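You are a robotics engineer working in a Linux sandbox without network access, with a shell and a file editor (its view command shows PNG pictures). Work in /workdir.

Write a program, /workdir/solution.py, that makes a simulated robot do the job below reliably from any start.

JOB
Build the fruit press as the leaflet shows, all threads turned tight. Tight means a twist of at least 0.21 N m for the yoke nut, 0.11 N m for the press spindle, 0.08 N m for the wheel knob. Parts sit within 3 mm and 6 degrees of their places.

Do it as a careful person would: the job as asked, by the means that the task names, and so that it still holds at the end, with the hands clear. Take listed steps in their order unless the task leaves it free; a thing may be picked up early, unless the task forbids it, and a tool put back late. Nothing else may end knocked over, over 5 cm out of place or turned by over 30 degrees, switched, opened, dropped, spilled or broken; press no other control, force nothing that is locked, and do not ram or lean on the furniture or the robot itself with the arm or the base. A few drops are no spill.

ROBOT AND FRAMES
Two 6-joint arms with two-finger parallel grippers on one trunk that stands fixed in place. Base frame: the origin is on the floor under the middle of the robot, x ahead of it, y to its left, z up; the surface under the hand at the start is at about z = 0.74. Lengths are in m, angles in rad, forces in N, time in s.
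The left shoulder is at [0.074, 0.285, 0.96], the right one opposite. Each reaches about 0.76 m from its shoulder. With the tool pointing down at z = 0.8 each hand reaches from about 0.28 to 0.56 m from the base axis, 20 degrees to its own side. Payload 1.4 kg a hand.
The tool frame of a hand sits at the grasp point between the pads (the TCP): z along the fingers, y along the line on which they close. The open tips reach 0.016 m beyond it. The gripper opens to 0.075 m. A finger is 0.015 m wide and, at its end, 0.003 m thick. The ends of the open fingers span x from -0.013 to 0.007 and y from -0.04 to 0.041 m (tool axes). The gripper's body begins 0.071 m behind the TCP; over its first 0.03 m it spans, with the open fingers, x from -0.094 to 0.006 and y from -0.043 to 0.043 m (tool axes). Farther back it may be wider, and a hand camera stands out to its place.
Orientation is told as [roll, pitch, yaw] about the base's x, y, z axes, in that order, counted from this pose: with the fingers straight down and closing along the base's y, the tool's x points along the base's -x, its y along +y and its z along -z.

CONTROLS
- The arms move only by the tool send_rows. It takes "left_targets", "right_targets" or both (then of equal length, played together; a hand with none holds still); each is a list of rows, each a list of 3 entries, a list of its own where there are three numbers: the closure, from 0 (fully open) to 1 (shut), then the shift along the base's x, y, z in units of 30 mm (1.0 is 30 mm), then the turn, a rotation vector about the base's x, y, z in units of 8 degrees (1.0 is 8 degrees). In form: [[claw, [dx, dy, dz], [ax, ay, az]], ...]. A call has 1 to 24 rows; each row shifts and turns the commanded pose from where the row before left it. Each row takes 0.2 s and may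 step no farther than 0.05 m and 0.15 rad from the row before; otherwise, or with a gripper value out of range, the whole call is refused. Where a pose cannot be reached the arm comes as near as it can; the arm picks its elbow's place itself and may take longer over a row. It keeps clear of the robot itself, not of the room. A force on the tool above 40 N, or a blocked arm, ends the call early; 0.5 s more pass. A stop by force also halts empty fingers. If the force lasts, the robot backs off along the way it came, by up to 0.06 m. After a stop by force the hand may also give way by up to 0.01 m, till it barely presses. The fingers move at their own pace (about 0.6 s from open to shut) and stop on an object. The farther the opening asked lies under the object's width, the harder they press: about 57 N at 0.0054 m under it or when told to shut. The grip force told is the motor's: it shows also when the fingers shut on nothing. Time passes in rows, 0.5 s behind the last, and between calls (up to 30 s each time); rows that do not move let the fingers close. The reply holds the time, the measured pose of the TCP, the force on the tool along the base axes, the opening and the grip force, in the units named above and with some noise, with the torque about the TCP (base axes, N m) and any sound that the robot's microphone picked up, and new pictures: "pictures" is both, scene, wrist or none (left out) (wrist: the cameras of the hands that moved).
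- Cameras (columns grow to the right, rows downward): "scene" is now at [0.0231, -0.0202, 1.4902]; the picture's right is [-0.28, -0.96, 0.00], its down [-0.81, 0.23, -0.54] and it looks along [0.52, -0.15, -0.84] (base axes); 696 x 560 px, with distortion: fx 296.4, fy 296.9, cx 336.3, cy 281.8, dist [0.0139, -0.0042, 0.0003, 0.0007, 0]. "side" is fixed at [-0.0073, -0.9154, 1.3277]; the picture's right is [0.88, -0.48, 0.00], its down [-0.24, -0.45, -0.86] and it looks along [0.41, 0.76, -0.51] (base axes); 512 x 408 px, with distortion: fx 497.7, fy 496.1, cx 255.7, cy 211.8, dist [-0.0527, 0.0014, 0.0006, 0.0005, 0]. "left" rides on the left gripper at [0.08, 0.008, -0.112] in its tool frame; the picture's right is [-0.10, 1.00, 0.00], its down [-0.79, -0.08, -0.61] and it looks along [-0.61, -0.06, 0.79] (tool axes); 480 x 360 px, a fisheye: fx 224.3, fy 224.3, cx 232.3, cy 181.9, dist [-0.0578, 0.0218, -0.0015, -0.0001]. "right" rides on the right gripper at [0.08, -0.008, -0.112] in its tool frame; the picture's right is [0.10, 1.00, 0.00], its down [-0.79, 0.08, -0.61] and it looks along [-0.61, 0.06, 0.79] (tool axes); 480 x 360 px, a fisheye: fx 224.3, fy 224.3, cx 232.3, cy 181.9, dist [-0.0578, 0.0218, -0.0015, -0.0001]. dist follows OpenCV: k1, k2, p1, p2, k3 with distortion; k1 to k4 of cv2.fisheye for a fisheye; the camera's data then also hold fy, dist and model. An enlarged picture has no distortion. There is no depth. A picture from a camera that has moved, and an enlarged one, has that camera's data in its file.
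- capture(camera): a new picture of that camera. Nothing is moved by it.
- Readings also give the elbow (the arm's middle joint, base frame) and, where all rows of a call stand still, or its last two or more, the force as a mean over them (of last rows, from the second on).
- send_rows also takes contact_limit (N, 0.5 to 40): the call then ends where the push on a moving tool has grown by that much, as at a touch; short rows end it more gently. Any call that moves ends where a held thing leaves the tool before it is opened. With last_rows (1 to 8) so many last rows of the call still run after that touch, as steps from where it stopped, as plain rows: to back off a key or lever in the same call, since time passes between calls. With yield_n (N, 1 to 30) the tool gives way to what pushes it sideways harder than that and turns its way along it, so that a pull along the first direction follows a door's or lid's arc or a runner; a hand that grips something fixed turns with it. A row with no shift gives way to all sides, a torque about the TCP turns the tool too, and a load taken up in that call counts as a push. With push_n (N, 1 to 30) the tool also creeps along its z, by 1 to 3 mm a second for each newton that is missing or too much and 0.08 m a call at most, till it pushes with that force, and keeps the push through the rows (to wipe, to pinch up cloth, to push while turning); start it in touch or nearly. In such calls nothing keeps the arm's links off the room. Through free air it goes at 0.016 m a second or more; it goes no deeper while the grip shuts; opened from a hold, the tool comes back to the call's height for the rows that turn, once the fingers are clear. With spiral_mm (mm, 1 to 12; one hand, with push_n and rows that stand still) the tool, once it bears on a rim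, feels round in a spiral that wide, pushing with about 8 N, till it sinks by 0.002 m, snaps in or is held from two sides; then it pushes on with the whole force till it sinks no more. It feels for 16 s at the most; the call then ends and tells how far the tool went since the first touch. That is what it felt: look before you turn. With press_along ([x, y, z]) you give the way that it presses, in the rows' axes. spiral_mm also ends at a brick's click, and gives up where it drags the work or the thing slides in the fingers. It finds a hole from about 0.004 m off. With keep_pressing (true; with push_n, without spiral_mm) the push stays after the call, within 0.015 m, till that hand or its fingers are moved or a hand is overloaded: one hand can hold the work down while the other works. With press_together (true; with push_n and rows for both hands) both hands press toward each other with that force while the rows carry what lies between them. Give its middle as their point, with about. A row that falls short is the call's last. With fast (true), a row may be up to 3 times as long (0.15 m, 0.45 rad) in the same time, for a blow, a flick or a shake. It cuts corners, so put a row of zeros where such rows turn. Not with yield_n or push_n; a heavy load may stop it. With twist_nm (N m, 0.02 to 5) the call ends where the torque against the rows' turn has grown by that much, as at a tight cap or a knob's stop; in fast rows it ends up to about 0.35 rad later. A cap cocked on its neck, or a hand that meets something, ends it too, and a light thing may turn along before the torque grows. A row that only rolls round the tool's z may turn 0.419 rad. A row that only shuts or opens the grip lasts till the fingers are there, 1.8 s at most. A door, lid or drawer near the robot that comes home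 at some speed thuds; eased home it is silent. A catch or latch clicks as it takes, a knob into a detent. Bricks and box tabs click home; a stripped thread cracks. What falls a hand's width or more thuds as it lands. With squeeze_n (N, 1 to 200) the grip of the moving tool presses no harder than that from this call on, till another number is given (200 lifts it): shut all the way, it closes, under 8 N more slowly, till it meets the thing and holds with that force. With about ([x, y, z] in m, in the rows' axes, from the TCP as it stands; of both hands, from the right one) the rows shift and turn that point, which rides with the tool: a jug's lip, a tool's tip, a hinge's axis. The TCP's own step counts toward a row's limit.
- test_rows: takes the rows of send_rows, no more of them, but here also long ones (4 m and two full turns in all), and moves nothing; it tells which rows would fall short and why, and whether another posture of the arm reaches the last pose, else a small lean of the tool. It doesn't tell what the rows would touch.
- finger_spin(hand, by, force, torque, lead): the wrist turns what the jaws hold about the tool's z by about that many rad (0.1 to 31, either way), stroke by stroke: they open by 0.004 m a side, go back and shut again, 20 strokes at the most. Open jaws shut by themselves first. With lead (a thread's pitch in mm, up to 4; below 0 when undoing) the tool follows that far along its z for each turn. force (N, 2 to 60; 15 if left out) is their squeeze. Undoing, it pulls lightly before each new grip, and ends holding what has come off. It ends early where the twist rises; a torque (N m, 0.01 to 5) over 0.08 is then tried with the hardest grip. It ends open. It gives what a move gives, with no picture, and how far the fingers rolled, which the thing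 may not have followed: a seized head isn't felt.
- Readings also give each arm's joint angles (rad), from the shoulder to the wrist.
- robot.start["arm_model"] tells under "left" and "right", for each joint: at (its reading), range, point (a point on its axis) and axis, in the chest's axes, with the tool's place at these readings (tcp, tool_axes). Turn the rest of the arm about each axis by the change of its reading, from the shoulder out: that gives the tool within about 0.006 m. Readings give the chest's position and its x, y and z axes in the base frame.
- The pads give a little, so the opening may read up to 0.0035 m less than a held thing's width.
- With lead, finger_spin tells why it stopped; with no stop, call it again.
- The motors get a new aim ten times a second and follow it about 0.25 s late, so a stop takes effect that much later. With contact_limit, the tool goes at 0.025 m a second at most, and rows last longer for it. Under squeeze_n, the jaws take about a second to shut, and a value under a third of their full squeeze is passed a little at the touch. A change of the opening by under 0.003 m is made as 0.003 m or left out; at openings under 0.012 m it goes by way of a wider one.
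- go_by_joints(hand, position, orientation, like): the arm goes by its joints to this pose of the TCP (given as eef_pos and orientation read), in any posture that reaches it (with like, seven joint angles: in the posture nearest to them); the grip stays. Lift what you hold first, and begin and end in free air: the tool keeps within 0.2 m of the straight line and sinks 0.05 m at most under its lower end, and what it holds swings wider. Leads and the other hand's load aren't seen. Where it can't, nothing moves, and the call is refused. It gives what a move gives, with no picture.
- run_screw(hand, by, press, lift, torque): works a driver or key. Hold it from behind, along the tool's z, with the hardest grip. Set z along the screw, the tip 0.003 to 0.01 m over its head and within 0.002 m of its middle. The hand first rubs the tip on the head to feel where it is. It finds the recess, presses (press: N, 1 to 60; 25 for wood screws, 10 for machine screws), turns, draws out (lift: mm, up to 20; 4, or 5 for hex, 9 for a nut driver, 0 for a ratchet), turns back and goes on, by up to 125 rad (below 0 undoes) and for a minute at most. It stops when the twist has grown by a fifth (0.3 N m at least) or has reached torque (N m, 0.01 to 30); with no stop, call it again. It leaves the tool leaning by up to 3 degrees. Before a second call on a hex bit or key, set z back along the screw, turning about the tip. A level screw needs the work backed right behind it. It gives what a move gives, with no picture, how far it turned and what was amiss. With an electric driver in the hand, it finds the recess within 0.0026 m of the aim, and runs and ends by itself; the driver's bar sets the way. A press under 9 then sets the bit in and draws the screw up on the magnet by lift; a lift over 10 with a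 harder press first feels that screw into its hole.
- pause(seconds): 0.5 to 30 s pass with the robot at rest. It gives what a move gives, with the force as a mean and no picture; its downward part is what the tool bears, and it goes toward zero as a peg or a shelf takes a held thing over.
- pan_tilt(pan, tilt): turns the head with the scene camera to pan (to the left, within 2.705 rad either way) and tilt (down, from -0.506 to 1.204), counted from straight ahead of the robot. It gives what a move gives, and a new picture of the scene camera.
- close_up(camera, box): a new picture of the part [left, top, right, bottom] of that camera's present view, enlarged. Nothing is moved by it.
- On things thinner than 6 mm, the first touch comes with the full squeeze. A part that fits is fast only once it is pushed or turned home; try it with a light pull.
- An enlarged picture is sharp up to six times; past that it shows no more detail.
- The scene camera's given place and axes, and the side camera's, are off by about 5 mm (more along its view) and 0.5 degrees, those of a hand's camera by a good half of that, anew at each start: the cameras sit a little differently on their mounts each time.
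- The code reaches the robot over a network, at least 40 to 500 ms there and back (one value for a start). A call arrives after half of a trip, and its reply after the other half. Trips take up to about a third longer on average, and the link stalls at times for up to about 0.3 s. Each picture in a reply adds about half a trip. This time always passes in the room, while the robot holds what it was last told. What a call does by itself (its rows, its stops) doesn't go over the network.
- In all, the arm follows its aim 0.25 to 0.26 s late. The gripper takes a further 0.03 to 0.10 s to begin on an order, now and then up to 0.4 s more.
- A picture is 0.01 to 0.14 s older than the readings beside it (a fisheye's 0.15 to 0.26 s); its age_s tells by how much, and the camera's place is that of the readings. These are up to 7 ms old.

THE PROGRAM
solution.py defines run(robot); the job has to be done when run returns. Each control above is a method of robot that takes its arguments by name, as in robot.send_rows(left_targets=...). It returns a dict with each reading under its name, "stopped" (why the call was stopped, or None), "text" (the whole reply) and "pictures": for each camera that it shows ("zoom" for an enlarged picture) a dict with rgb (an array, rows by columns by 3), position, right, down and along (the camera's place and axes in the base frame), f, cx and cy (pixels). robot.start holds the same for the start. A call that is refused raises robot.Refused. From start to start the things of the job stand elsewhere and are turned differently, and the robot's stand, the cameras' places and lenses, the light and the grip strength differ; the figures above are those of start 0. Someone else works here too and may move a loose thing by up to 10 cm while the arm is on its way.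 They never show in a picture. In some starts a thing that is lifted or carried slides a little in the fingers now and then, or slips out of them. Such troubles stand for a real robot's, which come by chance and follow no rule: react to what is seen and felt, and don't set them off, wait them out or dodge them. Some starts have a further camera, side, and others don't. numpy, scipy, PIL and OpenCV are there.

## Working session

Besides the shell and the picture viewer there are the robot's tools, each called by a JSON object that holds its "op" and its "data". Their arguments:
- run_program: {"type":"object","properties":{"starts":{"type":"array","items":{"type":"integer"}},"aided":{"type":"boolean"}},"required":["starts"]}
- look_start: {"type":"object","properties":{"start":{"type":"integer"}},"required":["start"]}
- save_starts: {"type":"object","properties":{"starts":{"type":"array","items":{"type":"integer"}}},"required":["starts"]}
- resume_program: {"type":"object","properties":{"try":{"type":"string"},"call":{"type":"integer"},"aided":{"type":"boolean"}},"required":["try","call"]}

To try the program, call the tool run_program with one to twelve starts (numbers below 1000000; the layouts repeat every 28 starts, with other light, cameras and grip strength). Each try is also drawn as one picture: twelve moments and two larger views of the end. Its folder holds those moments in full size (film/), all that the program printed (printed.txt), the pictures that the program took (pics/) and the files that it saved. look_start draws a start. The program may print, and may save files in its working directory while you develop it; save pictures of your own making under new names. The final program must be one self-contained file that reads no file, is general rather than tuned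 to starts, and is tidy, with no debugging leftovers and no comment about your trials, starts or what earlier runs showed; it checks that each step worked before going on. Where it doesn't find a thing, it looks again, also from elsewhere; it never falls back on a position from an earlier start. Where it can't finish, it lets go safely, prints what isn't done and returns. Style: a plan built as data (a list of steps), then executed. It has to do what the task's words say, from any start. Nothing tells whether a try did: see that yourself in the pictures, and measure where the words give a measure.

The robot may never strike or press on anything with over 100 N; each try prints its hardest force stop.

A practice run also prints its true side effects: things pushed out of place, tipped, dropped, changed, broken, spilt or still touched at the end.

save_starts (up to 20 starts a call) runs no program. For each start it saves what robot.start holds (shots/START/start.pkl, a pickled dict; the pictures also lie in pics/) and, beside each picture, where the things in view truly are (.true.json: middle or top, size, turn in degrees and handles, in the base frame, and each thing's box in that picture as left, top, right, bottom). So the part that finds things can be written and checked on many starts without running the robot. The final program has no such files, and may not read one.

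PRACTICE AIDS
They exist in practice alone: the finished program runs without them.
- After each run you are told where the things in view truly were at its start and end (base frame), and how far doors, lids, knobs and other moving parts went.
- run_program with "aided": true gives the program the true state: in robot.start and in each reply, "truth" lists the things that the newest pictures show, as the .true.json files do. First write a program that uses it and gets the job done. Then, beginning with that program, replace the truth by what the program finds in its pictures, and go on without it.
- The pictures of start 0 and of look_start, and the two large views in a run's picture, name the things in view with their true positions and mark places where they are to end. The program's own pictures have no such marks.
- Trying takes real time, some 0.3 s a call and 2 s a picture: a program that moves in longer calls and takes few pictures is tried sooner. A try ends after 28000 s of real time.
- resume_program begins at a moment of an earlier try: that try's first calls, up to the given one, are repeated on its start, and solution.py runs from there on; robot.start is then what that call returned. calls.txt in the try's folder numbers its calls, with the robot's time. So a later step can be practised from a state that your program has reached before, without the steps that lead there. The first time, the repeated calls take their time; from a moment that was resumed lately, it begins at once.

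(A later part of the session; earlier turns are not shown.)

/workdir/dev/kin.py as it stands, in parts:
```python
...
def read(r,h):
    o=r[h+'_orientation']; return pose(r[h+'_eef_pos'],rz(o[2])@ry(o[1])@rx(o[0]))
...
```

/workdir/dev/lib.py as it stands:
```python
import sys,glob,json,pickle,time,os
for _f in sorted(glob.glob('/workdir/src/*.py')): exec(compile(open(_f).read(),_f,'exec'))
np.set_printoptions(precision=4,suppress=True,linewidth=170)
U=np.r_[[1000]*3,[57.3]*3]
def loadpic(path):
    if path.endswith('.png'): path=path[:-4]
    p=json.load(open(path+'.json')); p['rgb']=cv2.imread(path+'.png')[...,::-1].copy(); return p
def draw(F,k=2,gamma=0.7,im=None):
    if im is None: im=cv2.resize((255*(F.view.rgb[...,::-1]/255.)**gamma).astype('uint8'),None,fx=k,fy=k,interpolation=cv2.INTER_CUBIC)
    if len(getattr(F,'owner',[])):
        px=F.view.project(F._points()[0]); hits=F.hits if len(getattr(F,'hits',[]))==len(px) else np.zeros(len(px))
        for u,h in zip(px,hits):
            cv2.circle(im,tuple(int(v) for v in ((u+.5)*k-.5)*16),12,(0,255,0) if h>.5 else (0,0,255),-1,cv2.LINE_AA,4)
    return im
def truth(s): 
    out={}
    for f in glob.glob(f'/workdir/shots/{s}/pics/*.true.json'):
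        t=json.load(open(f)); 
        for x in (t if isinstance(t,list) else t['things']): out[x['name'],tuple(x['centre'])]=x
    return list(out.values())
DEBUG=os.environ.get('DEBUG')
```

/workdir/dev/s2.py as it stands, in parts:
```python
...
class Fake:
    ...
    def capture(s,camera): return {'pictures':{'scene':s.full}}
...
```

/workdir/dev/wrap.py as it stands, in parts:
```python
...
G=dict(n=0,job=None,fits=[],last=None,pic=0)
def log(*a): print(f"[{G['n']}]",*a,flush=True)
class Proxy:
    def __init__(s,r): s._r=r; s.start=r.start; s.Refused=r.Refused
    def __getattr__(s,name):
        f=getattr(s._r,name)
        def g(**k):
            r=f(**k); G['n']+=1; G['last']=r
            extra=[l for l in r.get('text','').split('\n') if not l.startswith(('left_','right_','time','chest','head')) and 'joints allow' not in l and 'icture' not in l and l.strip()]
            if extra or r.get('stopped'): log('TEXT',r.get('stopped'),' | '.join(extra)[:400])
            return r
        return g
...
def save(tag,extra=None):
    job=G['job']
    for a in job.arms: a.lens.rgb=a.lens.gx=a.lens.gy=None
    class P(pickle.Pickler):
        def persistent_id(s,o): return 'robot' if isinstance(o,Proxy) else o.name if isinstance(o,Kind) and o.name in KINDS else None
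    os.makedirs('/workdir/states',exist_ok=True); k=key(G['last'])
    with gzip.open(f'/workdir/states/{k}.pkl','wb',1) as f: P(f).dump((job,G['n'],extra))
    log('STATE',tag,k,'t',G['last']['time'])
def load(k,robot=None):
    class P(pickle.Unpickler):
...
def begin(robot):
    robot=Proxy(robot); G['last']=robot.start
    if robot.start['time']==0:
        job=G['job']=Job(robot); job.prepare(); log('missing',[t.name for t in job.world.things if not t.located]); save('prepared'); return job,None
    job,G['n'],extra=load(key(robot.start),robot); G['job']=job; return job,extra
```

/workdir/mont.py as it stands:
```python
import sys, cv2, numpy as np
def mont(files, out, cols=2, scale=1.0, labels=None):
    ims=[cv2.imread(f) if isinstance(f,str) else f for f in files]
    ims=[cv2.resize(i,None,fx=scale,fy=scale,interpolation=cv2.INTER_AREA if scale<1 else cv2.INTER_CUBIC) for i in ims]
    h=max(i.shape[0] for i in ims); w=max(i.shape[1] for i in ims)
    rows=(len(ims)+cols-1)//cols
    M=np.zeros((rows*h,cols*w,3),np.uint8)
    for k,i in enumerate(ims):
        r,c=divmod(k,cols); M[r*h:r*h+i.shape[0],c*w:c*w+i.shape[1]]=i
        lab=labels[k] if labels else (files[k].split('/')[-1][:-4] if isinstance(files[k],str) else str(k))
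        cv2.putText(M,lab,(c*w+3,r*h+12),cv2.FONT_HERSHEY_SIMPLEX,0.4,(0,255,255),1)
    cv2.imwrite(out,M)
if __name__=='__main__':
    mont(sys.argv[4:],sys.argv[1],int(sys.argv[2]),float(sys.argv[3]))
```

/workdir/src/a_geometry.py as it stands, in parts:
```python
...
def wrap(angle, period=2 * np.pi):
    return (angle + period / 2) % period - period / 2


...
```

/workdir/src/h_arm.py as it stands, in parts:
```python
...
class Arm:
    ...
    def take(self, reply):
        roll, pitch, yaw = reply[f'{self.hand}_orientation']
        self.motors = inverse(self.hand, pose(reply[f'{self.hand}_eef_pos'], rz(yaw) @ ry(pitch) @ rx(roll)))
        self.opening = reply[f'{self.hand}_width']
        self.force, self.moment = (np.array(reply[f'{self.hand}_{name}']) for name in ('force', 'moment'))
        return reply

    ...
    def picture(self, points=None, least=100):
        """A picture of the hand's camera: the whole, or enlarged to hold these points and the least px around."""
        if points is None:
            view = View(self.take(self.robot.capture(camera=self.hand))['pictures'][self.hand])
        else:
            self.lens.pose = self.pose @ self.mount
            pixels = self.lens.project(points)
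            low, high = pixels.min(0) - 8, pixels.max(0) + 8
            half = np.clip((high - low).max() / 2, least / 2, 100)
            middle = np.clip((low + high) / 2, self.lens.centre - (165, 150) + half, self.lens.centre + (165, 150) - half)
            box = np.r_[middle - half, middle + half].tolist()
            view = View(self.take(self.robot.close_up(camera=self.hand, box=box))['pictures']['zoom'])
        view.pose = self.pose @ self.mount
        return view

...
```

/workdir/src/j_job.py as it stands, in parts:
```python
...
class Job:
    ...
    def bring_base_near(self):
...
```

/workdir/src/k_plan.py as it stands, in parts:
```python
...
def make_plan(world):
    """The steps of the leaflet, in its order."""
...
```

{"op": "run_program", "data": {"starts": [0,3,5,7]}}

```text
start 0: the program crashed; ended at 2 s after 2 calls; force stops 0; side effects: none; picture: runs/012_start0/film.png
truly, at the start (base frame, m): press base middle [0.521, -0.126, 0.826], turned -106.0 degrees; sieve base middle [0.468, 0.095, 0.749], turned 91.0 degrees; beech stave middle [0.324, -0.293, 0.786], turned -19.0 degrees; beech stave middle [0.306, -0.345, 0.786], turned -19.0 degrees; beech stave middle [0.289, -0.397, 0.786], turned -19.0 degrees; beech stave middle [0.271, -0.449, 0.786], turned -19.0 degrees; beech stave middle [0.254, -0.501, 0.786], turned -19.0 degrees; beech stave middle [0.377, -0.311, 0.786], turned -19.0 degrees; beech stave middle [0.359, -0.363, 0.786], turned -19.0 degrees; beech stave middle [0.342, -0.415, 0.786], turned -19.0 degrees; beech stave middle [0.324, -0.467, 0.786], turned -19.0 degrees; beech stave middle [0.307, -0.519, 0.786], turned -19.0 degrees; top hoop middle [0.692, 0.064, 0.747], turned -122.0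 degrees; press block middle [0.55, -0.335, 0.782], turned -47.0 degrees; thrust cap middle [0.349, -0.192, 0.748], turned -121.0 degrees; press yoke middle [0.438, -0.398, 0.752], turned -99.0 degrees
truly, at the end (base frame, m): press base middle [0.521, -0.126, 0.826], turned -106.0 degrees; sieve base middle [0.468, 0.095, 0.749], turned 91.0 degrees; beech stave middle [0.324, -0.293, 0.786], turned -19.0 degrees; beech stave middle [0.306, -0.345, 0.786], turned -19.0 degrees; beech stave middle [0.289, -0.397, 0.786], turned -19.0 degrees; beech stave middle [0.271, -0.449, 0.786], turned -19.0 degrees; beech stave middle [0.254, -0.501, 0.786], turned -19.0 degrees; beech stave middle [0.377, -0.311, 0.786], turned -19.0 degrees; beech stave middle [0.359, -0.363, 0.786], turned -19.0 degrees; beech stave middle [0.342, -0.415, 0.786], turned -19.0 degrees; beech stave middle [0.324, -0.467, 0.786], turned -19.0 degrees; beech stave middle [0.307, -0.519, 0.786], turned -19.0 degrees; top hoop middle [0.692, 0.064, 0.747], turned -122.0 degrees; press block middle [0.55, -0.335, 0.782], turned -47.0 degrees; thrust cap middle [0.349, -0.192, 0.748], turned -121.0 degrees; press yoke middle [0.438, -0.398, 0.752], turned -99.0 degrees
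[1]  l rows1 z230 lag (0.3 0.2 0.0) (-0.0 -0.0 0.0) F (-1 0 -0) M (0.01 0.02 0.02) w69.9
[2] TEXT None 2.89 times; it has an f, cx and cy of its own
Traceback (most recent call last):
  File "solution.py", line 5, in run
    job,extra=begin(robot)
              ~~~~~^^^^^^^
  File "/workdir/dev/wrap.py", line 70, in begin
    job=G['job']=Job(robot); job.prepare(); log('missing',[t.name for t in job.world.things if not t.located]); save('prepared'); return job,None
                             ~~~~~~~~~~~^^
  File "/workdir/src/j_job.py", line 99, in prepare
    arm.find_fingers()
    ~~~~~~~~~~~~~~~~^^
  File "/workdir/dev/wrap.py", line 34, in g
    r=f(s,*a,**k)
  File "/workdir/src/h_arm.py", line 233, in find_fingers
    view = self.picture(np.array([apply(self.pose, (0, side * 0.04, 0)) for side in FINGERS]), 150)
  File "/workdir/src/h_arm.py", line 226, in picture
    view = View(self.take(self.robot.close_up(camera=self.hand, box=box))['pictures']['zoom'])
                ~~~~~~~~~^^^^^^^^^^^^^^^^^^^^^^^^^^^^^^^^^^^^^^^^^^^^^^^^
  File "/workdir/src/h_arm.py", line 104, in take
    roll, pitch, yaw = reply[f'{self.hand}_orientation']
                       ~~~~~^^^^^^^^^^^^^^^^^^^^^^^^^^^^
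KeyError: 'left_orientation'

start 3: the program crashed; ended at 2 s after 2 calls; force stops 0; side effects: none; picture: runs/012_start3/film.png
truly, at the start (base frame, m): press base middle [0.52, -0.077, 0.826], turned -108.0 degrees; sieve base middle [0.502, 0.156, 0.749], turned -109.0 degrees; beech stave middle [0.323, -0.235, 0.786], turned -17.0 degrees; beech stave middle [0.307, -0.288, 0.786], turned -17.0 degrees; beech stave middle [0.291, -0.341, 0.786], turned -17.0 degrees; beech stave middle [0.275, -0.393, 0.786], turned -17.0 degrees; beech stave middle [0.259, -0.446, 0.786], turned -17.0 degrees; beech stave middle [0.376, -0.252, 0.786], turned -17.0 degrees; beech stave middle [0.36, -0.304, 0.786], turned -17.0 degrees; beech stave middle [0.344, -0.357, 0.786], turned -17.0 degrees; beech stave middle [0.328, -0.41, 0.786], turned -17.0 degrees; beech stave middle [0.313, -0.462, 0.786], turned -17.0 degrees; top hoop middle [0.753, 0.199, 0.747], turned -138.0 degrees; press block middle [0.579, -0.389, 0.782], turned 125.0 degrees; thrust cap middle [0.341, -0.133, 0.748], turned -67.0 degrees; press yoke middle [0.425, -0.323, 0.752], turned -106.0 degrees
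truly, at the end (base frame, m): press base middle [0.52, -0.077, 0.826], turned -108.0 degrees; sieve base middle [0.502, 0.156, 0.749], turned -109.0 degrees; beech stave middle [0.323, -0.235, 0.786], turned -17.0 degrees; beech stave middle [0.307, -0.288, 0.786], turned -17.0 degrees; beech stave middle [0.291, -0.341, 0.786], turned -17.0 degrees; beech stave middle [0.275, -0.393, 0.786], turned -17.0 degrees; beech stave middle [0.259, -0.446, 0.786], turned -17.0 degrees; beech stave middle [0.376, -0.252, 0.786], turned -17.0 degrees; beech stave middle [0.36, -0.304, 0.786], turned -17.0 degrees; beech stave middle [0.344, -0.357, 0.786], turned -17.0 degrees; beech stave middle [0.328, -0.41, 0.786], turned -17.0 degrees; beech stave middle [0.313, -0.462, 0.786], turned -17.0 degrees; top hoop middle [0.753, 0.199, 0.747], turned -138.0 degrees; press block middle [0.579, -0.389, 0.782], turned 125.0 degrees; thrust cap middle [0.341, -0.133, 0.748], turned -67.0 degrees; press yoke middle [0.425, -0.323, 0.752], turned -106.0 degrees
[1]  l rows1 z251 lag (0.1 0.2 0.0) (0.0 0.0 0.0) F (0 -0 0) M (0.02 0.02 0.00) w70.0
[2] TEXT None 2.88 times; it has an f, cx and cy of its own
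Traceback (most recent call last):
  File "solution.py", line 5, in run
    job,extra=begin(robot)
              ~~~~~^^^^^^^
  File "/workdir/dev/wrap.py", line 70, in begin
    job=G['job']=Job(robot); job.prepare(); log('missing',[t.name for t in job.world.things if not t.located]); save('prepared'); return job,None
                             ~~~~~~~~~~~^^
  File "/workdir/src/j_job.py", line 99, in prepare
    arm.find_fingers()
    ~~~~~~~~~~~~~~~~^^
  File "/workdir/dev/wrap.py", line 34, in g
    r=f(s,*a,**k)
  File "/workdir/src/h_arm.py", line 233, in find_fingers
    view = self.picture(np.array([apply(self.pose, (0, side * 0.04, 0)) for side in FINGERS]), 150)
  File "/workdir/src/h_arm.py", line 226, in picture
    view = View(self.take(self.robot.close_up(camera=self.hand, box=box))['pictures']['zoom'])
                ~~~~~~~~~^^^^^^^^^^^^^^^^^^^^^^^^^^^^^^^^^^^^^^^^^^^^^^^^
  File "/workdir/src/h_arm.py", line 104, in take
    roll, pitch, yaw = reply[f'{self.hand}_orientation']
                       ~~~~~^^^^^^^^^^^^^^^^^^^^^^^^^^^^
KeyError: 'left_orientation'

start 5: the program crashed; ended at 1 s after 2 calls; force stops 0; side effects: none; picture: runs/012_start5/film.png
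truly, at the start (base frame, m): press base middle [0.42, -0.23, 0.826], turned -109.0 degrees; sieve base middle [0.43, 0.038, 0.749], turned -111.0 degrees; beech stave middle [0.214, -0.414, 0.786], turned -17.0 degrees; beech stave middle [0.198, -0.466, 0.786], turned -17.0 degrees; beech stave middle [0.181, -0.519, 0.786], turned -17.0 degrees; beech stave middle [0.165, -0.571, 0.786], turned -17.0 degrees; beech stave middle [0.149, -0.624, 0.786], turned -17.0 degrees; beech stave middle [0.267, -0.43, 0.786], turned -17.0 degrees; beech stave middle [0.251, -0.483, 0.786], turned -17.0 degrees; beech stave middle [0.235, -0.535, 0.786], turned -17.0 degrees; beech stave middle [0.219, -0.588, 0.786], turned -17.0 degrees; beech stave middle [0.202, -0.64, 0.786], turned -17.0 degrees; top hoop middle [0.555, -0.082, 0.747], turned -118.0 degrees; press block middle [0.437, -0.461, 0.782], turned -91.0 degrees; thrust cap middle [0.224, -0.26, 0.748], turned 135.0 degrees; press yoke middle [0.32, -0.497, 0.752], turned -100.0 degrees
truly, at the end (base frame, m): press base middle [0.42, -0.23, 0.826], turned -109.0 degrees; sieve base middle [0.43, 0.038, 0.749], turned -111.0 degrees; beech stave middle [0.214, -0.414, 0.786], turned -17.0 degrees; beech stave middle [0.198, -0.466, 0.786], turned -17.0 degrees; beech stave middle [0.181, -0.519, 0.786], turned -17.0 degrees; beech stave middle [0.165, -0.571, 0.786], turned -17.0 degrees; beech stave middle [0.149, -0.624, 0.786], turned -17.0 degrees; beech stave middle [0.267, -0.43, 0.786], turned -17.0 degrees; beech stave middle [0.251, -0.483, 0.786], turned -17.0 degrees; beech stave middle [0.235, -0.535, 0.786], turned -17.0 degrees; beech stave middle [0.219, -0.588, 0.786], turned -17.0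 degrees; beech stave middle [0.202, -0.64, 0.786], turned -17.0 degrees; top hoop middle [0.555, -0.082, 0.747], turned -118.0 degrees; press block middle [0.437, -0.461, 0.782], turned -91.0 degrees; thrust cap middle [0.224, -0.26, 0.748], turned 135.0 degrees; press yoke middle [0.32, -0.497, 0.752], turned -100.0 degrees
[1]  l rows1 z231 lag (0.2 0.1 0.0) (-0.0 -0.0 -0.0) F (-0 1 -1) M (0.01 -0.01 0.03) w69.9
[2] TEXT None 2.88 times; it has an f, cx and cy of its own
Traceback (most recent call last):
  File "solution.py", line 5, in run
    job,extra=begin(robot)
              ~~~~~^^^^^^^
  File "/workdir/dev/wrap.py", line 70, in begin
    job=G['job']=Job(robot); job.prepare(); log('missing',[t.name for t in job.world.things if not t.located]); save('prepared'); return job,None
                             ~~~~~~~~~~~^^
  File "/workdir/src/j_job.py", line 99, in prepare
    arm.find_fingers()
    ~~~~~~~~~~~~~~~~^^
  File "/workdir/dev/wrap.py", line 34, in g
    r=f(s,*a,**k)
  File "/workdir/src/h_arm.py", line 233, in find_fingers
    view = self.picture(np.array([apply(self.pose, (0, side * 0.04, 0)) for side in FINGERS]), 150)
  File "/workdir/src/h_arm.py", line 226, in picture
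    view = View(self.take(self.robot.close_up(camera=self.hand, box=box))['pictures']['zoom'])
                ~~~~~~~~~^^^^^^^^^^^^^^^^^^^^^^^^^^^^^^^^^^^^^^^^^^^^^^^^
  File "/workdir/src/h_arm.py", line 104, in take
    roll, pitch, yaw = reply[f'{self.hand}_orientation']
                       ~~~~~^^^^^^^^^^^^^^^^^^^^^^^^^^^^
KeyError: 'left_orientation'

start 7: the program crashed; ended at 1 s after 2 calls; force stops 0; side effects: none; picture: runs/012_start7/film.png
truly, at the start (base frame, m): press base middle [0.524, -0.081, 0.826], turned -98.0 degrees; sieve base middle [0.509, 0.2, 0.749], turned -124.0 degrees; beech stave middle [0.331, -0.247, 0.786], turned -19.0 degrees; beech stave middle [0.313, -0.299, 0.786], turned -19.0 degrees; beech stave middle [0.295, -0.351, 0.786], turned -19.0 degrees; beech stave middle [0.277, -0.403, 0.786], turned -19.0 degrees; beech stave middle [0.258, -0.454, 0.786], turned -19.0 degrees; beech stave middle [0.384, -0.265, 0.786], turned -19.0 degrees; beech stave middle [0.366, -0.317, 0.786], turned -19.0 degrees; beech stave middle [0.348, -0.369, 0.786], turned -19.0 degrees; beech stave middle [0.329, -0.421, 0.786], turned -19.0 degrees; beech stave middle [0.311, -0.473, 0.786], turned -19.0 degrees; top hoop middle [0.715, 0.176, 0.747], turned -75.0 degrees; press block middle [0.595, -0.315, 0.782], turned -37.0 degrees; thrust cap middle [0.385, 0.098, 0.748], turned -94.0 degrees; press yoke middle [0.423, -0.322, 0.752], turned -109.0 degrees
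truly, at the end (base frame, m): press base middle [0.524, -0.081, 0.826], turned -98.0 degrees; sieve base middle [0.509, 0.2, 0.749], turned -124.0 degrees; beech stave middle [0.331, -0.247, 0.786], turned -19.0 degrees; beech stave middle [0.313, -0.299, 0.786], turned -19.0 degrees; beech stave middle [0.295, -0.351, 0.786], turned -19.0 degrees; beech stave middle [0.277, -0.403, 0.786], turned -19.0 degrees; beech stave middle [0.258, -0.454, 0.786], turned -19.0 degrees; beech stave middle [0.384, -0.265, 0.786], turned -19.0 degrees; beech stave middle [0.366, -0.317, 0.786], turned -19.0 degrees; beech stave middle [0.348, -0.369, 0.786], turned -19.0 degrees; beech stave middle [0.329, -0.421, 0.786], turned -19.0 degrees; beech stave middle [0.311, -0.473, 0.786], turned -19.0 degrees; top hoop middle [0.715, 0.176, 0.747], turned -75.0 degrees; press block middle [0.595, -0.315, 0.782], turned -37.0 degrees; thrust cap middle [0.385, 0.098, 0.748], turned -94.0 degrees; press yoke middle [0.423, -0.322, 0.752], turned -109.0 degrees
[1]  l rows1 z230 lag (0.1 0.2 0.0) (-0.0 -0.0 -0.0) F (-0 -0 0) M (0.00 0.01 0.00) w70.0
[2] TEXT None 2.88 times; it has an f, cx and cy of its own
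Traceback (most recent call last):
  File "solution.py", line 5, in run
    job,extra=begin(robot)
              ~~~~~^^^^^^^
  File "/workdir/dev/wrap.py", line 70, in begin
    job=G['job']=Job(robot); job.prepare(); log('missing',[t.name for t in job.world.things if not t.located]); save('prepared'); return job,None
                             ~~~~~~~~~~~^^
  File "/workdir/src/j_job.py", line 99, in prepare
    arm.find_fingers()
    ~~~~~~~~~~~~~~~~^^
  File "/workdir/dev/wrap.py", line 34, in g
    r=f(s,*a,**k)
  File "/workdir/src/h_arm.py", line 233, in find_fingers
    view = self.picture(np.array([apply(self.pose, (0, side * 0.04, 0)) for side in FINGERS]), 150)
  File "/workdir/src/h_arm.py", line 226, in picture
    view = View(self.take(self.robot.close_up(camera=self.hand, box=box))['pictures']['zoom'])
                ~~~~~~~~~^^^^^^^^^^^^^^^^^^^^^^^^^^^^^^^^^^^^^^^^^^^^^^^^
  File "/workdir/src/h_arm.py", line 104, in take
    roll, pitch, yaw = reply[f'{self.hand}_orientation']
                       ~~~~~^^^^^^^^^^^^^^^^^^^^^^^^^^^^
KeyError: 'left_orientation'
```

```bash
cd /workdir; python3 - <<'E'
p='/workdir/src/h_arm.py'; s=open(p).read()
s=s.replace("self.take(self.robot.capture(camera=self.hand))","self.robot.capture(camera=self.hand)").replace("self.take(self.robot.close_up(camera=self.hand, box=box))","self.robot.close_up(camera=self.hand, box=box)")
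open(p,'w').write(s)
p='/workdir/dev/wrap.py'; s=open(p).read()
s=s.replace("""def log(*a): print(f"[{G['n']}]",*a,flush=True)""","""def log(*a):
    with open('log.txt','a') as f: print(f"[{G['n']}]",*a,file=f)
def crash():
    t=traceback.format_exc(); log(t); print(f"[{G['n']}]",' | '.join(l.strip() for l in t.strip().split('\\n') if 'wrap.py' not in l and '^' not in l and 'r=f(s' not in l)[-450:])""")
s=s.replace("G['n']+=1; G['last']=r\n","G['n']+=1\n            if 'left_eef_pos' not in r: return r\n            G['last']=r; G['nm']=G['n']\n")
s=s.replace("P(f).dump((job,G['n'],extra))","P(f).dump((job,G['nm'],extra))").replace("log('STATE',tag,k,","log('STATE',tag,k,'call',G['nm'],")
s=s.replace("G['job']=job; return job,extra","G['job']=job; G['nm']=G['n']; return job,extra")
open(p,'w').write(s)
E
cat > solution.py <<'E'
import sys
sys.path.insert(0,'/workdir/dev')
from wrap import *
def run(robot):
    try:
        job,extra=begin(robot)
        job.bring_base_near()
        for step in make_plan(job.world)[:4]:
            log('STEP',step.text); job.do(step)
    except Exception: crash()
E
```

```text
(no output)
```

{"op": "run_program", "data": {"starts": [5]}}

```text
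start 5: the program ran to its end; ended at 43 s after 25 calls; force stops 0; side effects: none; picture: runs/013_start5/film.png
truly, at the start (base frame, m): press base middle [0.42, -0.23, 0.826], turned -109.0 degrees; sieve base middle [0.43, 0.038, 0.749], turned -111.0 degrees; beech stave middle [0.214, -0.414, 0.786], turned -17.0 degrees; beech stave middle [0.198, -0.466, 0.786], turned -17.0 degrees; beech stave middle [0.181, -0.519, 0.786], turned -17.0 degrees; beech stave middle [0.165, -0.571, 0.786], turned -17.0 degrees; beech stave middle [0.149, -0.624, 0.786], turned -17.0 degrees; beech stave middle [0.267, -0.43, 0.786], turned -17.0 degrees; beech stave middle [0.251, -0.483, 0.786], turned -17.0 degrees; beech stave middle [0.235, -0.535, 0.786], turned -17.0 degrees; beech stave middle [0.219, -0.588, 0.786], turned -17.0 degrees; beech stave middle [0.202, -0.64, 0.786], turned -17.0 degrees; top hoop middle [0.555, -0.082, 0.747], turned -118.0 degrees; press block middle [0.437, -0.461, 0.782], turned -91.0 degrees; thrust cap middle [0.224, -0.26, 0.748], turned 135.0 degrees; press yoke middle [0.32, -0.497, 0.752], turned -100.0 degrees
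truly, at the end (base frame, m): press base middle [0.42, -0.23, 0.826], turned -109.0 degrees; sieve base middle [0.411, -0.016, 0.751], turned -111.0 degrees; beech stave middle [0.214, -0.414, 0.786], turned -17.0 degrees; beech stave middle [0.198, -0.466, 0.786], turned -17.0 degrees; beech stave middle [0.181, -0.519, 0.786], turned -17.0 degrees; beech stave middle [0.165, -0.571, 0.786], turned -17.0 degrees; beech stave middle [0.149, -0.624, 0.786], turned -17.0 degrees; beech stave middle [0.267, -0.43, 0.786], turned -17.0 degrees; beech stave middle [0.251, -0.483, 0.786], turned -17.0 degrees; beech stave middle [0.235, -0.535, 0.786], turned -17.0 degrees; beech stave middle [0.219, -0.588, 0.786], turned -17.0 degrees; beech stave middle [0.202, -0.64, 0.786], turned -17.0 degrees; top hoop middle [0.555, -0.082, 0.747], turned -118.0 degrees; press block middle [0.437, -0.461, 0.782], turned -91.0 degrees; thrust cap middle [0.224, -0.26, 0.748], turned 135.0 degrees; press yoke middle [0.32, -0.497, 0.752], turned -100.0 degrees
[25] r(high)) | File "/workdir/src/j_job.py", line 31, in travel | arm.follow(up) | File "/workdir/src/h_arm.py", line 160, in follow | self._send(rows + [[self.closure, [0, 0, 0], [0, 0, 0]]] * still, **options) | File "/workdir/src/h_arm.py", line 141, in _send | raise Blocked(f"the {self.hand} arm {reply['stopped']}") | lib.Blocked: the right arm stopped in row 7 (right hand): the held thing left the tool; the commanded pose is now the measured one
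```

```bash
cd /workdir; cat runs/013_start5/log.txt | cut -c1-220 | head -120
```

```text
[1]  l rows1 z231 lag (0.2 0.1 0.0) (-0.0 -0.0 -0.0) F (-0 1 -1) M (0.01 -0.01 0.03) w69.9
[2] fingers left True (-80.0 3.8 113.3)
[3]  l rows13 z558 lag (-6.7 0.7 4.7) (-0.1 -1.0 0.1) F (-0 -2 0) M (0.00 0.07 -0.02) w69.9
[4]  r rows1 z230 lag (0.2 0.1 0.1) (0.0 0.0 0.1) F (0 -1 -1) M (-0.02 0.02 -0.01) w69.9
[5] fingers right True (-85.4 -10.7 118.6)
[6]  r rows13 z555 lag (-6.7 -2.4 1.7) (0.1 -0.8 0.1) F (0 -1 -6) M (0.02 -0.05 -0.01) w69.9
[13] missing []
[13] STATE prepared 51265545ee21 call 6 t 8.9
[13] STEP lay the sieve in the dish
[13] CARRY sieve right tilt 0/0 gaps 10/10 cost 1.0 to press base (0 0 22)
[13] STATE carry 51265545ee21 call 6 t 8.9
[14]  r rows17 z227 lag (0.2 -0.8 -1.2) (0.0 0.4 0.4) F (-0 1 1) M (0.02 0.04 -0.04) w69.9
[15]  LOOK r corr (4.3 9.0 0.4) (1.3 0.8 0.6) base:383/0.67 sieve:362/0.72 hoop:160/0.85 rack:143/0.73 wheel:117/0.69 yoke:92/0.64 0.3s
[16]  r rows19 z226 lag (-1.0 0.0 -1.6) (0.3 0.4 -0.0) F (0 -1 1) M (0.02 0.03 -0.02) w69.9
[17]  LOOK r corr (-3.1 2.8 -0.9) (1.0 0.4 -0.0) base:223/0.71 yoke:199/0.92 rack:195/0.86 block:132/0.92 holder:101/0.88 sieve:93/0.51 0.2s
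[18]  r rows21 z226 lag (0.7 0.3 -1.7) (-0.6 0.2 0.3) F (1 -1 2) M (-0.01 0.01 -0.02) w69.9
[19]  LOOK r corr (0.6 -2.4 -0.7) (-0.3 -0.0 0.0) base:401/0.68 sieve:259/0.67 hoop:161/0.84 rack:150/0.86 yoke:108/0.84 block:90/0.91 0.2s
[20]  r rows15 z50 lag (-0.1 0.1 1.3) (0.1 0.1 -0.3) F (2 0 0) M (-0.05 0.02 -0.01) w33.9
[21]  LOOK r corr (1.0 -3.8 -4.0) (-0.4 -0.1 0.1) sieve:1565/0.55(1.1 0.5 0.0) hoop:18/0.52 0.1s
[22]  r rows3 z43 lag (-1.4 -0.4 -0.6) (-0.1 -0.1 -0.1) F (-1 -0 1) M (0.04 0.01 -0.01) w33.9
[23]  r rows5 z24 lag (-2.6 -0.6 -1.0) (-0.4 0.5 0.0) F (-1 -1 2) M (0.00 0.00 -0.03) w33.9
[24]  r rows1 z24 lag (0.4 1.1 0.1) (0.3 -0.1 -0.1) F (1 -0 1) M (-0.08 0.05 -0.03) w14.5
[24] STATE put 5a9a18b2d46c call 24 t 40.6
[25] TEXT stopped in row 7 (right hand): the held thing left the tool; the commanded pose is now the measured one stopped in row 7 (right hand): the held thing left the tool; the commanded pose is now the measured one
[25] Traceback (most recent call last):
  File "solution.py", line 9, in run
    log('STEP',step.text); job.do(step)
                           ~~~~~~^^^^^^
  File "/workdir/src/j_job.py", line 258, in do
    self.carry(thing, self.planner.move(thing, free))
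    ~~~~~~~~~~^^^^^^^^^^^^^^^^^^^^^^^^^^^^^^^^^^^^^^^
  File "/workdir/dev/wrap.py", line 39, in g
    r=f(s,*a,**k)
  File "/workdir/src/j_job.py", line 201, in carry
    self.put(thing, move)
    ~~~~~~~~^^^^^^^^^^^^^
  File "/workdir/dev/wrap.py", line 39, in g
    r=f(s,*a,**k)
  File "/workdir/src/j_job.py", line 161, in put
    self.travel(arm, over(high))
    ~~~~~~~~~~~^^^^^^^^^^^^^^^^^
  File "/workdir/src/j_job.py", line 31, in travel
    arm.follow(up)
    ~~~~~~~~~~^^^^
  File "/workdir/src/h_arm.py", line 160, in follow
    self._send(rows + [[self.closure, [0, 0, 0], [0, 0, 0]]] * still, **options)
    ~~~~~~~~~~^^^^^^^^^^^^^^^^^^^^^^^^^^^^^^^^^^^^^^^^^^^^^^^^^^^^^^^^^^^^^^^^^^
  File "/workdir/dev/wrap.py", line 39, in g
    r=f(s,*a,**k)
  File "/workdir/src/h_arm.py", line 141, in _send
    raise Blocked(f"the {self.hand} arm {reply['stopped']}")
lib.Blocked: the right arm stopped in row 7 (right hand): the held thing left the tool; the commanded pose is now the measured one
```

View /workdir/runs/013_start5/film.png

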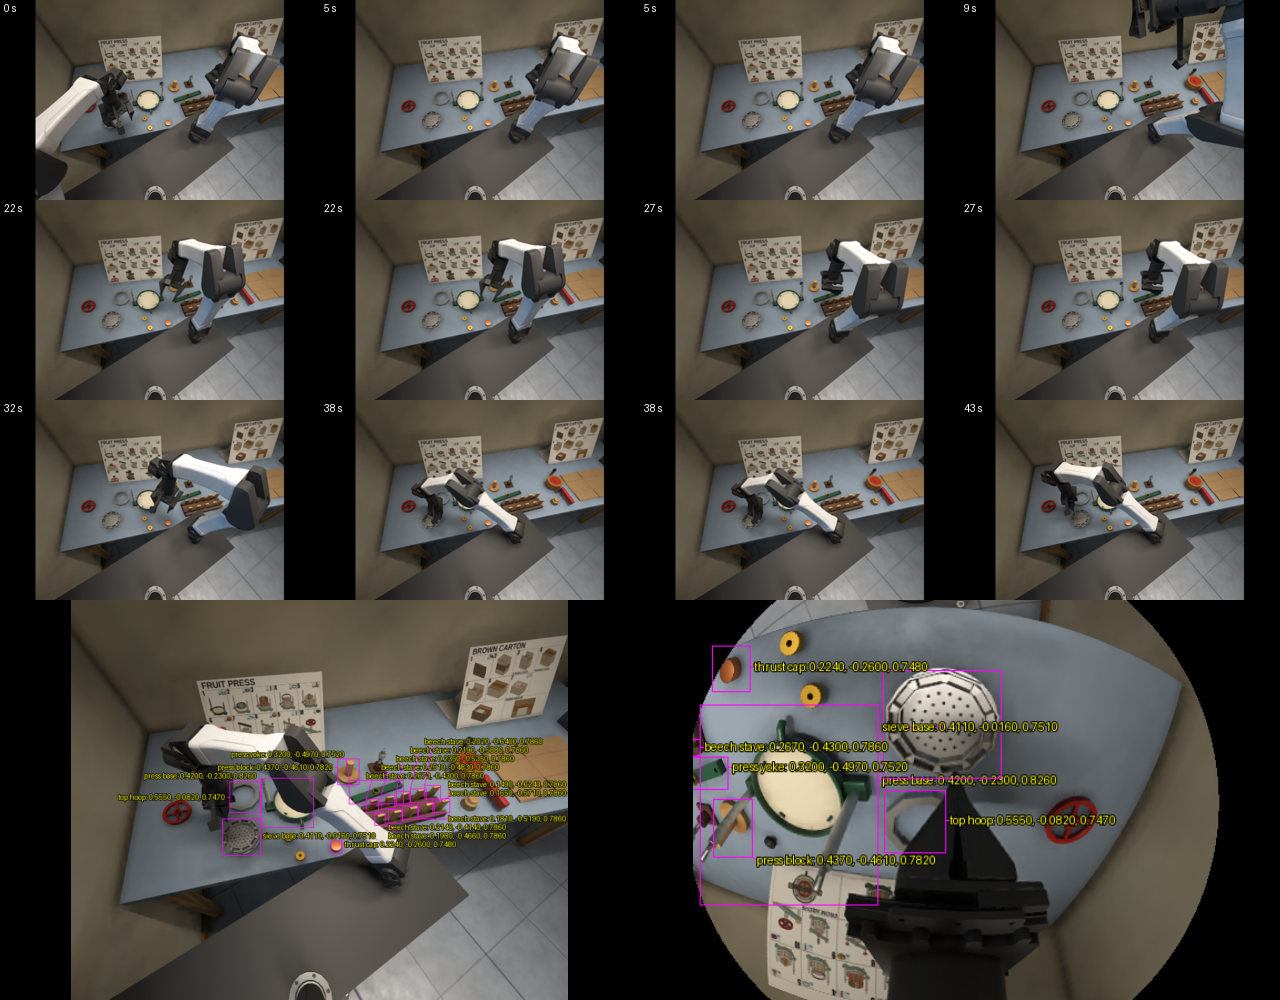

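```bash
cd /workdir; ls runs/013_start5/pics runs/013_start5/film; python3 mont.py v/a.png 2 1 runs/013_start5/ov/0019.jpg runs/013_start5/ov/0021.jpg
```

```text
runs/013_start5/film:
00_0s.png
01_5s.png
02_5s.png
03_9s.png
04_22s.png
05_22s.png
06_27s.png
07_27s.png
08_32s.png
09_38s.png
10_38s.png
11_43s.png

runs/013_start5/pics:
000_left.json
000_left.png
000_right.json
000_right.png
000_scene.json
000_scene.png
000_side.json
000_side.png
002_zoom.json
002_zoom.png
006_zoom.json
006_zoom.png
008_scene.json
008_scene.png
009_zoom.json
009_zoom.png
010_zoom.json
010_zoom.png
011_zoom.json
011_zoom.png
012_zoom.json
012_zoom.png
013_zoom.json
013_zoom.png
014_zoom.json
014_zoom.png
017_right.json
017_right.png
019_right.json
019_right.png
023_right.json
023_right.png
025_zoom.json
025_zoom.png
```

View /workdir/v/a.png

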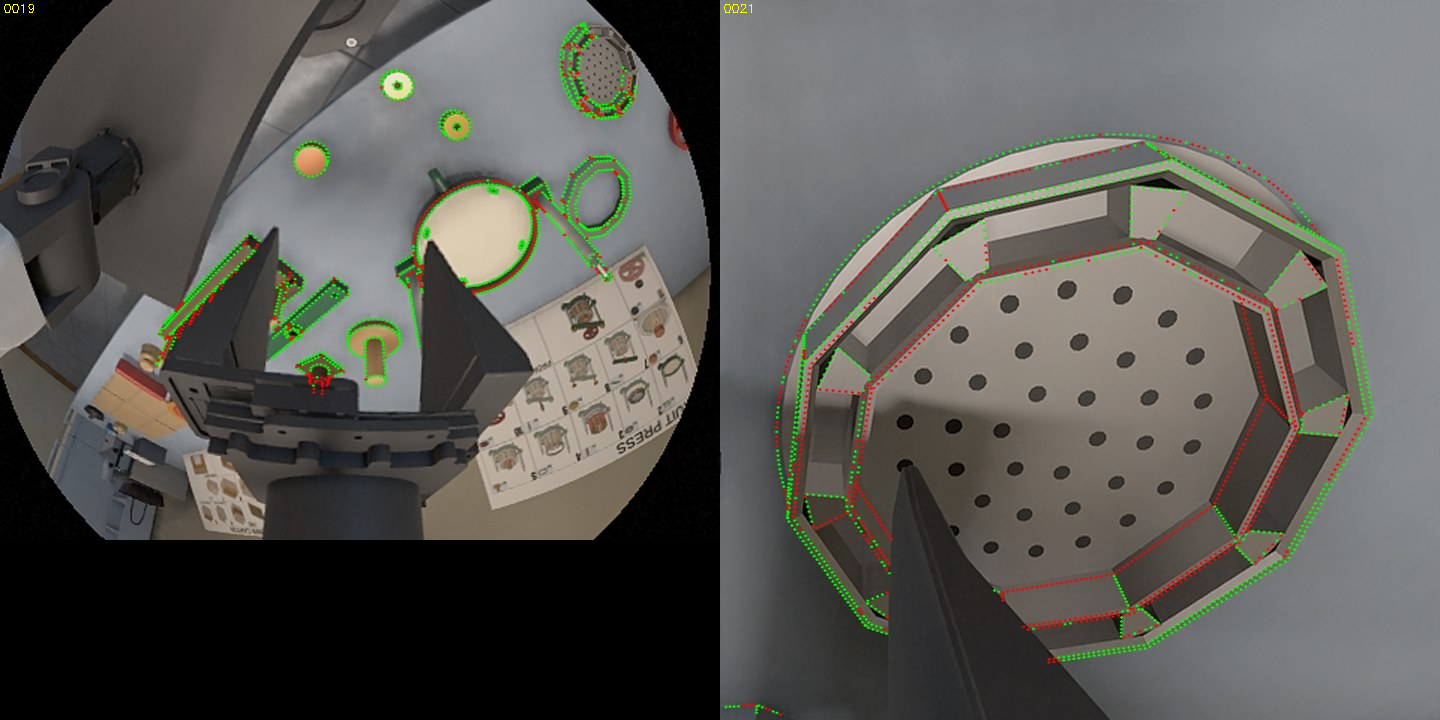

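```bash
cd /workdir; ls; wc -l src/*.py dev/*.py; cat solution.py; cat dev/wrap.py
```

```text
dev
mont.py
pics
runs
shots
solution.py
src
start0
states
v
   173 src/a_geometry.py
   187 src/b_solids.py
   114 src/c_parts.py
   279 src/d_vision.py
   106 src/e_survey.py
   253 src/f_world.py
    55 src/g_head.py
   241 src/h_arm.py
   293 src/i_planner.py
   259 src/j_job.py
    38 src/k_plan.py
    54 dev/ba.py
    22 dev/c1.py
    14 dev/c2.py
    46 dev/cam.py
     6 dev/d1.py
    26 dev/d2.py
    11 dev/d3.py
     7 dev/d4.py
    31 dev/dims.py
    18 dev/e1.py
    36 dev/e2.py
     8 dev/e3.py
    11 dev/e4.py
    17 dev/f1.py
    12 dev/f2.py
    20 dev/f3.py
    18 dev/g1.py
    47 dev/g2.py
    12 dev/h1.py
    81 dev/kin.py
    21 dev/lib.py
     1 dev/mont_path.py
    44 dev/p1.py
    13 dev/s1.py
    24 dev/s2.py
    67 dev/shapes_p.py
    22 dev/t1.py
    14 dev/t2.py
    24 dev/t3.py
    22 dev/truthw.py
     9 dev/w1.py
    76 dev/wrap.py
  2832 total
import sys
sys.path.insert(0,'/workdir/dev')
from wrap import *
def run(robot):
    try:
        job,extra=begin(robot)
        job.bring_base_near()
        for step in make_plan(job.world)[:4]:
            log('STEP',step.text); job.do(step)
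    except Exception: crash()
import lib
from lib import *
import gzip,hashlib,traceback
KINDS={k.name:k for k in vars(lib).values() if isinstance(k,Kind)}
G=dict(n=0,job=None,fits=[],last=None,pic=0)
def log(*a):
    with open('log.txt','a') as f: print(f"[{G['n']}]",*a,file=f)
def crash():
    t=traceback.format_exc(); log(t); print(f"[{G['n']}]",' | '.join(l.strip() for l in t.strip().split('\n') if 'wrap.py' not in l and '^' not in l and 'r=f(s' not in l)[-450:])
class Proxy:
    def __init__(s,r): s._r=r; s.start=r.start; s.Refused=r.Refused
    def __getattr__(s,name):
        f=getattr(s._r,name)
        def g(**k):
            r=f(**k); G['n']+=1
            if 'left_eef_pos' not in r: return r
            G['last']=r; G['nm']=G['n']
            extra=[l for l in r.get('text','').split('\n') if not l.startswith(('left_','right_','time','chest','head')) and 'joints allow' not in l and 'icture' not in l and l.strip()]
            if extra or r.get('stopped'): log('TEXT',r.get('stopped'),' | '.join(extra)[:400])
            return r
        return g
def key(r): return hashlib.md5(repr([r['time'],list(r['left_eef_pos']),list(r['right_eef_pos'])]).encode()).hexdigest()[:12]
def save(tag,extra=None):
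    job=G['job']
    for a in job.arms: a.lens.rgb=a.lens.gx=a.lens.gy=None
    class P(pickle.Pickler):
        def persistent_id(s,o): return 'robot' if isinstance(o,Proxy) else o.name if isinstance(o,Kind) and o.name in KINDS else None
    os.makedirs('/workdir/states',exist_ok=True); k=key(G['last'])
    with gzip.open(f'/workdir/states/{k}.pkl','wb',1) as f: P(f).dump((job,G['nm'],extra))
    log('STATE',tag,k,'call',G['nm'],'t',G['last']['time'])
def load(k,robot=None):
    class P(pickle.Unpickler):
        def persistent_load(s,i): return robot if i=='robot' else KINDS[i]
    with gzip.open(f'/workdir/states/{k}.pkl','rb') as f: return P(f).load()
def hook(cls,name,before=None,after=None):
    f=getattr(cls,name)
    def g(s,*a,**k):
        if before: before(s,*a,**k)
        r=f(s,*a,**k)
        if after: after(s,r,*a,**k)
        return r
    setattr(cls,name,g)
def fmt(x,d=1): return '('+' '.join(f'{v:.{d}f}' for v in x)+')'
def sent(a,r,rows,**k):
    T=a.calibration.pose_at(a.target); P=a.pose
    log(f' {a.hand[0]} rows{len(rows)} z{(P[2,3]-TABLE_Z)*1e3:.0f} lag',fmt((apply(P,PAD)-apply(T,PAD))*1e3),fmt(np.degrees(rlog(P[:3,:3]@T[:3,:3].T))),'F',fmt(a.force,0),'M',fmt(a.moment,2),f'w{a.opening*1e3:.1f}')
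def refined(f,r,*a,**k):
    if f not in G['fits']: G['fits'].append(f)
def before_look(j,arm,*a,**k):
    G['fits']=[]; G['was']=(arm.pose,arm.hold,{t:t.pose for t in j.world.located()}); G['t0']=time.process_time()
def after_look(j,view,arm,wanted=(),points=None):
    P,H,was=G['was']; ts=[t for t in j.world.things if t.seen>=12 and t.located]; ts=sorted(ts,key=lambda t:(t not in wanted,-t.seen))[:6]
    s=' '.join(f"{t.name.split()[-1]}:{t.seen}/{t.match:.2f}"+(fmt((t.middle-apply(was[t],t.kind.shape.centre))*1e3) if t in wanted else '') for t in ts)
    mine=[f for f in G['fits'] if f.camera is None]
    h=f" held {mine[-1].items[0].seen}/{mine[-1].items[0].match:.2f} d"+fmt(twist_of(pose(-PAD)@arm.hold@inv(H)@pose(PAD))*U) if arm.held and mine else ''
    log(' LOOK',arm.hand[0],'corr',fmt((arm.pose[:3,3]-P[:3,3])*1e3),fmt(np.degrees(rlog(arm.pose[:3,:3]@P[:3,:3].T))),s+h,f"{time.process_time()-G['t0']:.1f}s")
    items=[Item(t.kind.shape,t.pose) for t in j.world.in_view(view)]+([Item(arm.held.kind.shape,arm.pose@arm.hold)] if arm.held else [])
    if items:
        F=Fit(view,items,None,arm.screens()); F._sample()
        if len(F.owner):
            px,nn,_=F._linearise(); wh,st=view.edges_across(px,nn,2.5); F.hits=(np.minimum(2*st,1)*np.exp(-.5*(wh/.9)**2)).max(1)
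        os.makedirs('ov',exist_ok=True); cv2.imwrite(f"ov/{G['n']:04d}.jpg",draw(F,1.5),[1,88])
hook(Arm,'_send',after=sent); hook(Fit,'refine',after=refined); hook(Job,'look',before_look,after_look)
def bcarry(j,thing,m): log('CARRY',thing.name,m.take.arm.hand,f'tilt {np.degrees(tilt_of(m.take.pose)):.0f}/{np.degrees(tilt_of(m.give.pose)):.0f} gaps {m.take.gap*1e3:.0f}/{m.give.gap*1e3:.0f} cost {m.cost:.1f} to',m.place.support.name if m.place.support else 'table',fmt(m.place.local[:3,3]*1e3,0)); save('carry')
def acarry(j,r,thing,m):
    if thing.located: log('PLACED',thing.name,fmt(twist_of(inv(m.place.pose@m.fold)@thing.pose)*U))
hook(Job,'carry',bcarry,acarry)
hook(Job,'put',lambda j,t,m:save('put',(t,m)))
hook(Job,'screw',lambda j,*a:save('screw',a))
hook(Job,'pull',lambda j,g,s:(log('PULL',fmt(s*1e3)),save('pull')))
hook(Arm,'find_fingers',after=lambda a,r:log('fingers',a.hand,r,fmt(a.mount[:3,3]*1e3)))
def begin(robot):
    robot=Proxy(robot); G['last']=robot.start
    if robot.start['time']==0:
        job=G['job']=Job(robot); job.prepare(); log('missing',[t.name for t in job.world.things if not t.located]); save('prepared'); return job,None
    job,G['n'],extra=load(key(robot.start),robot); G['job']=job; G['nm']=G['n']; return job,extra
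```

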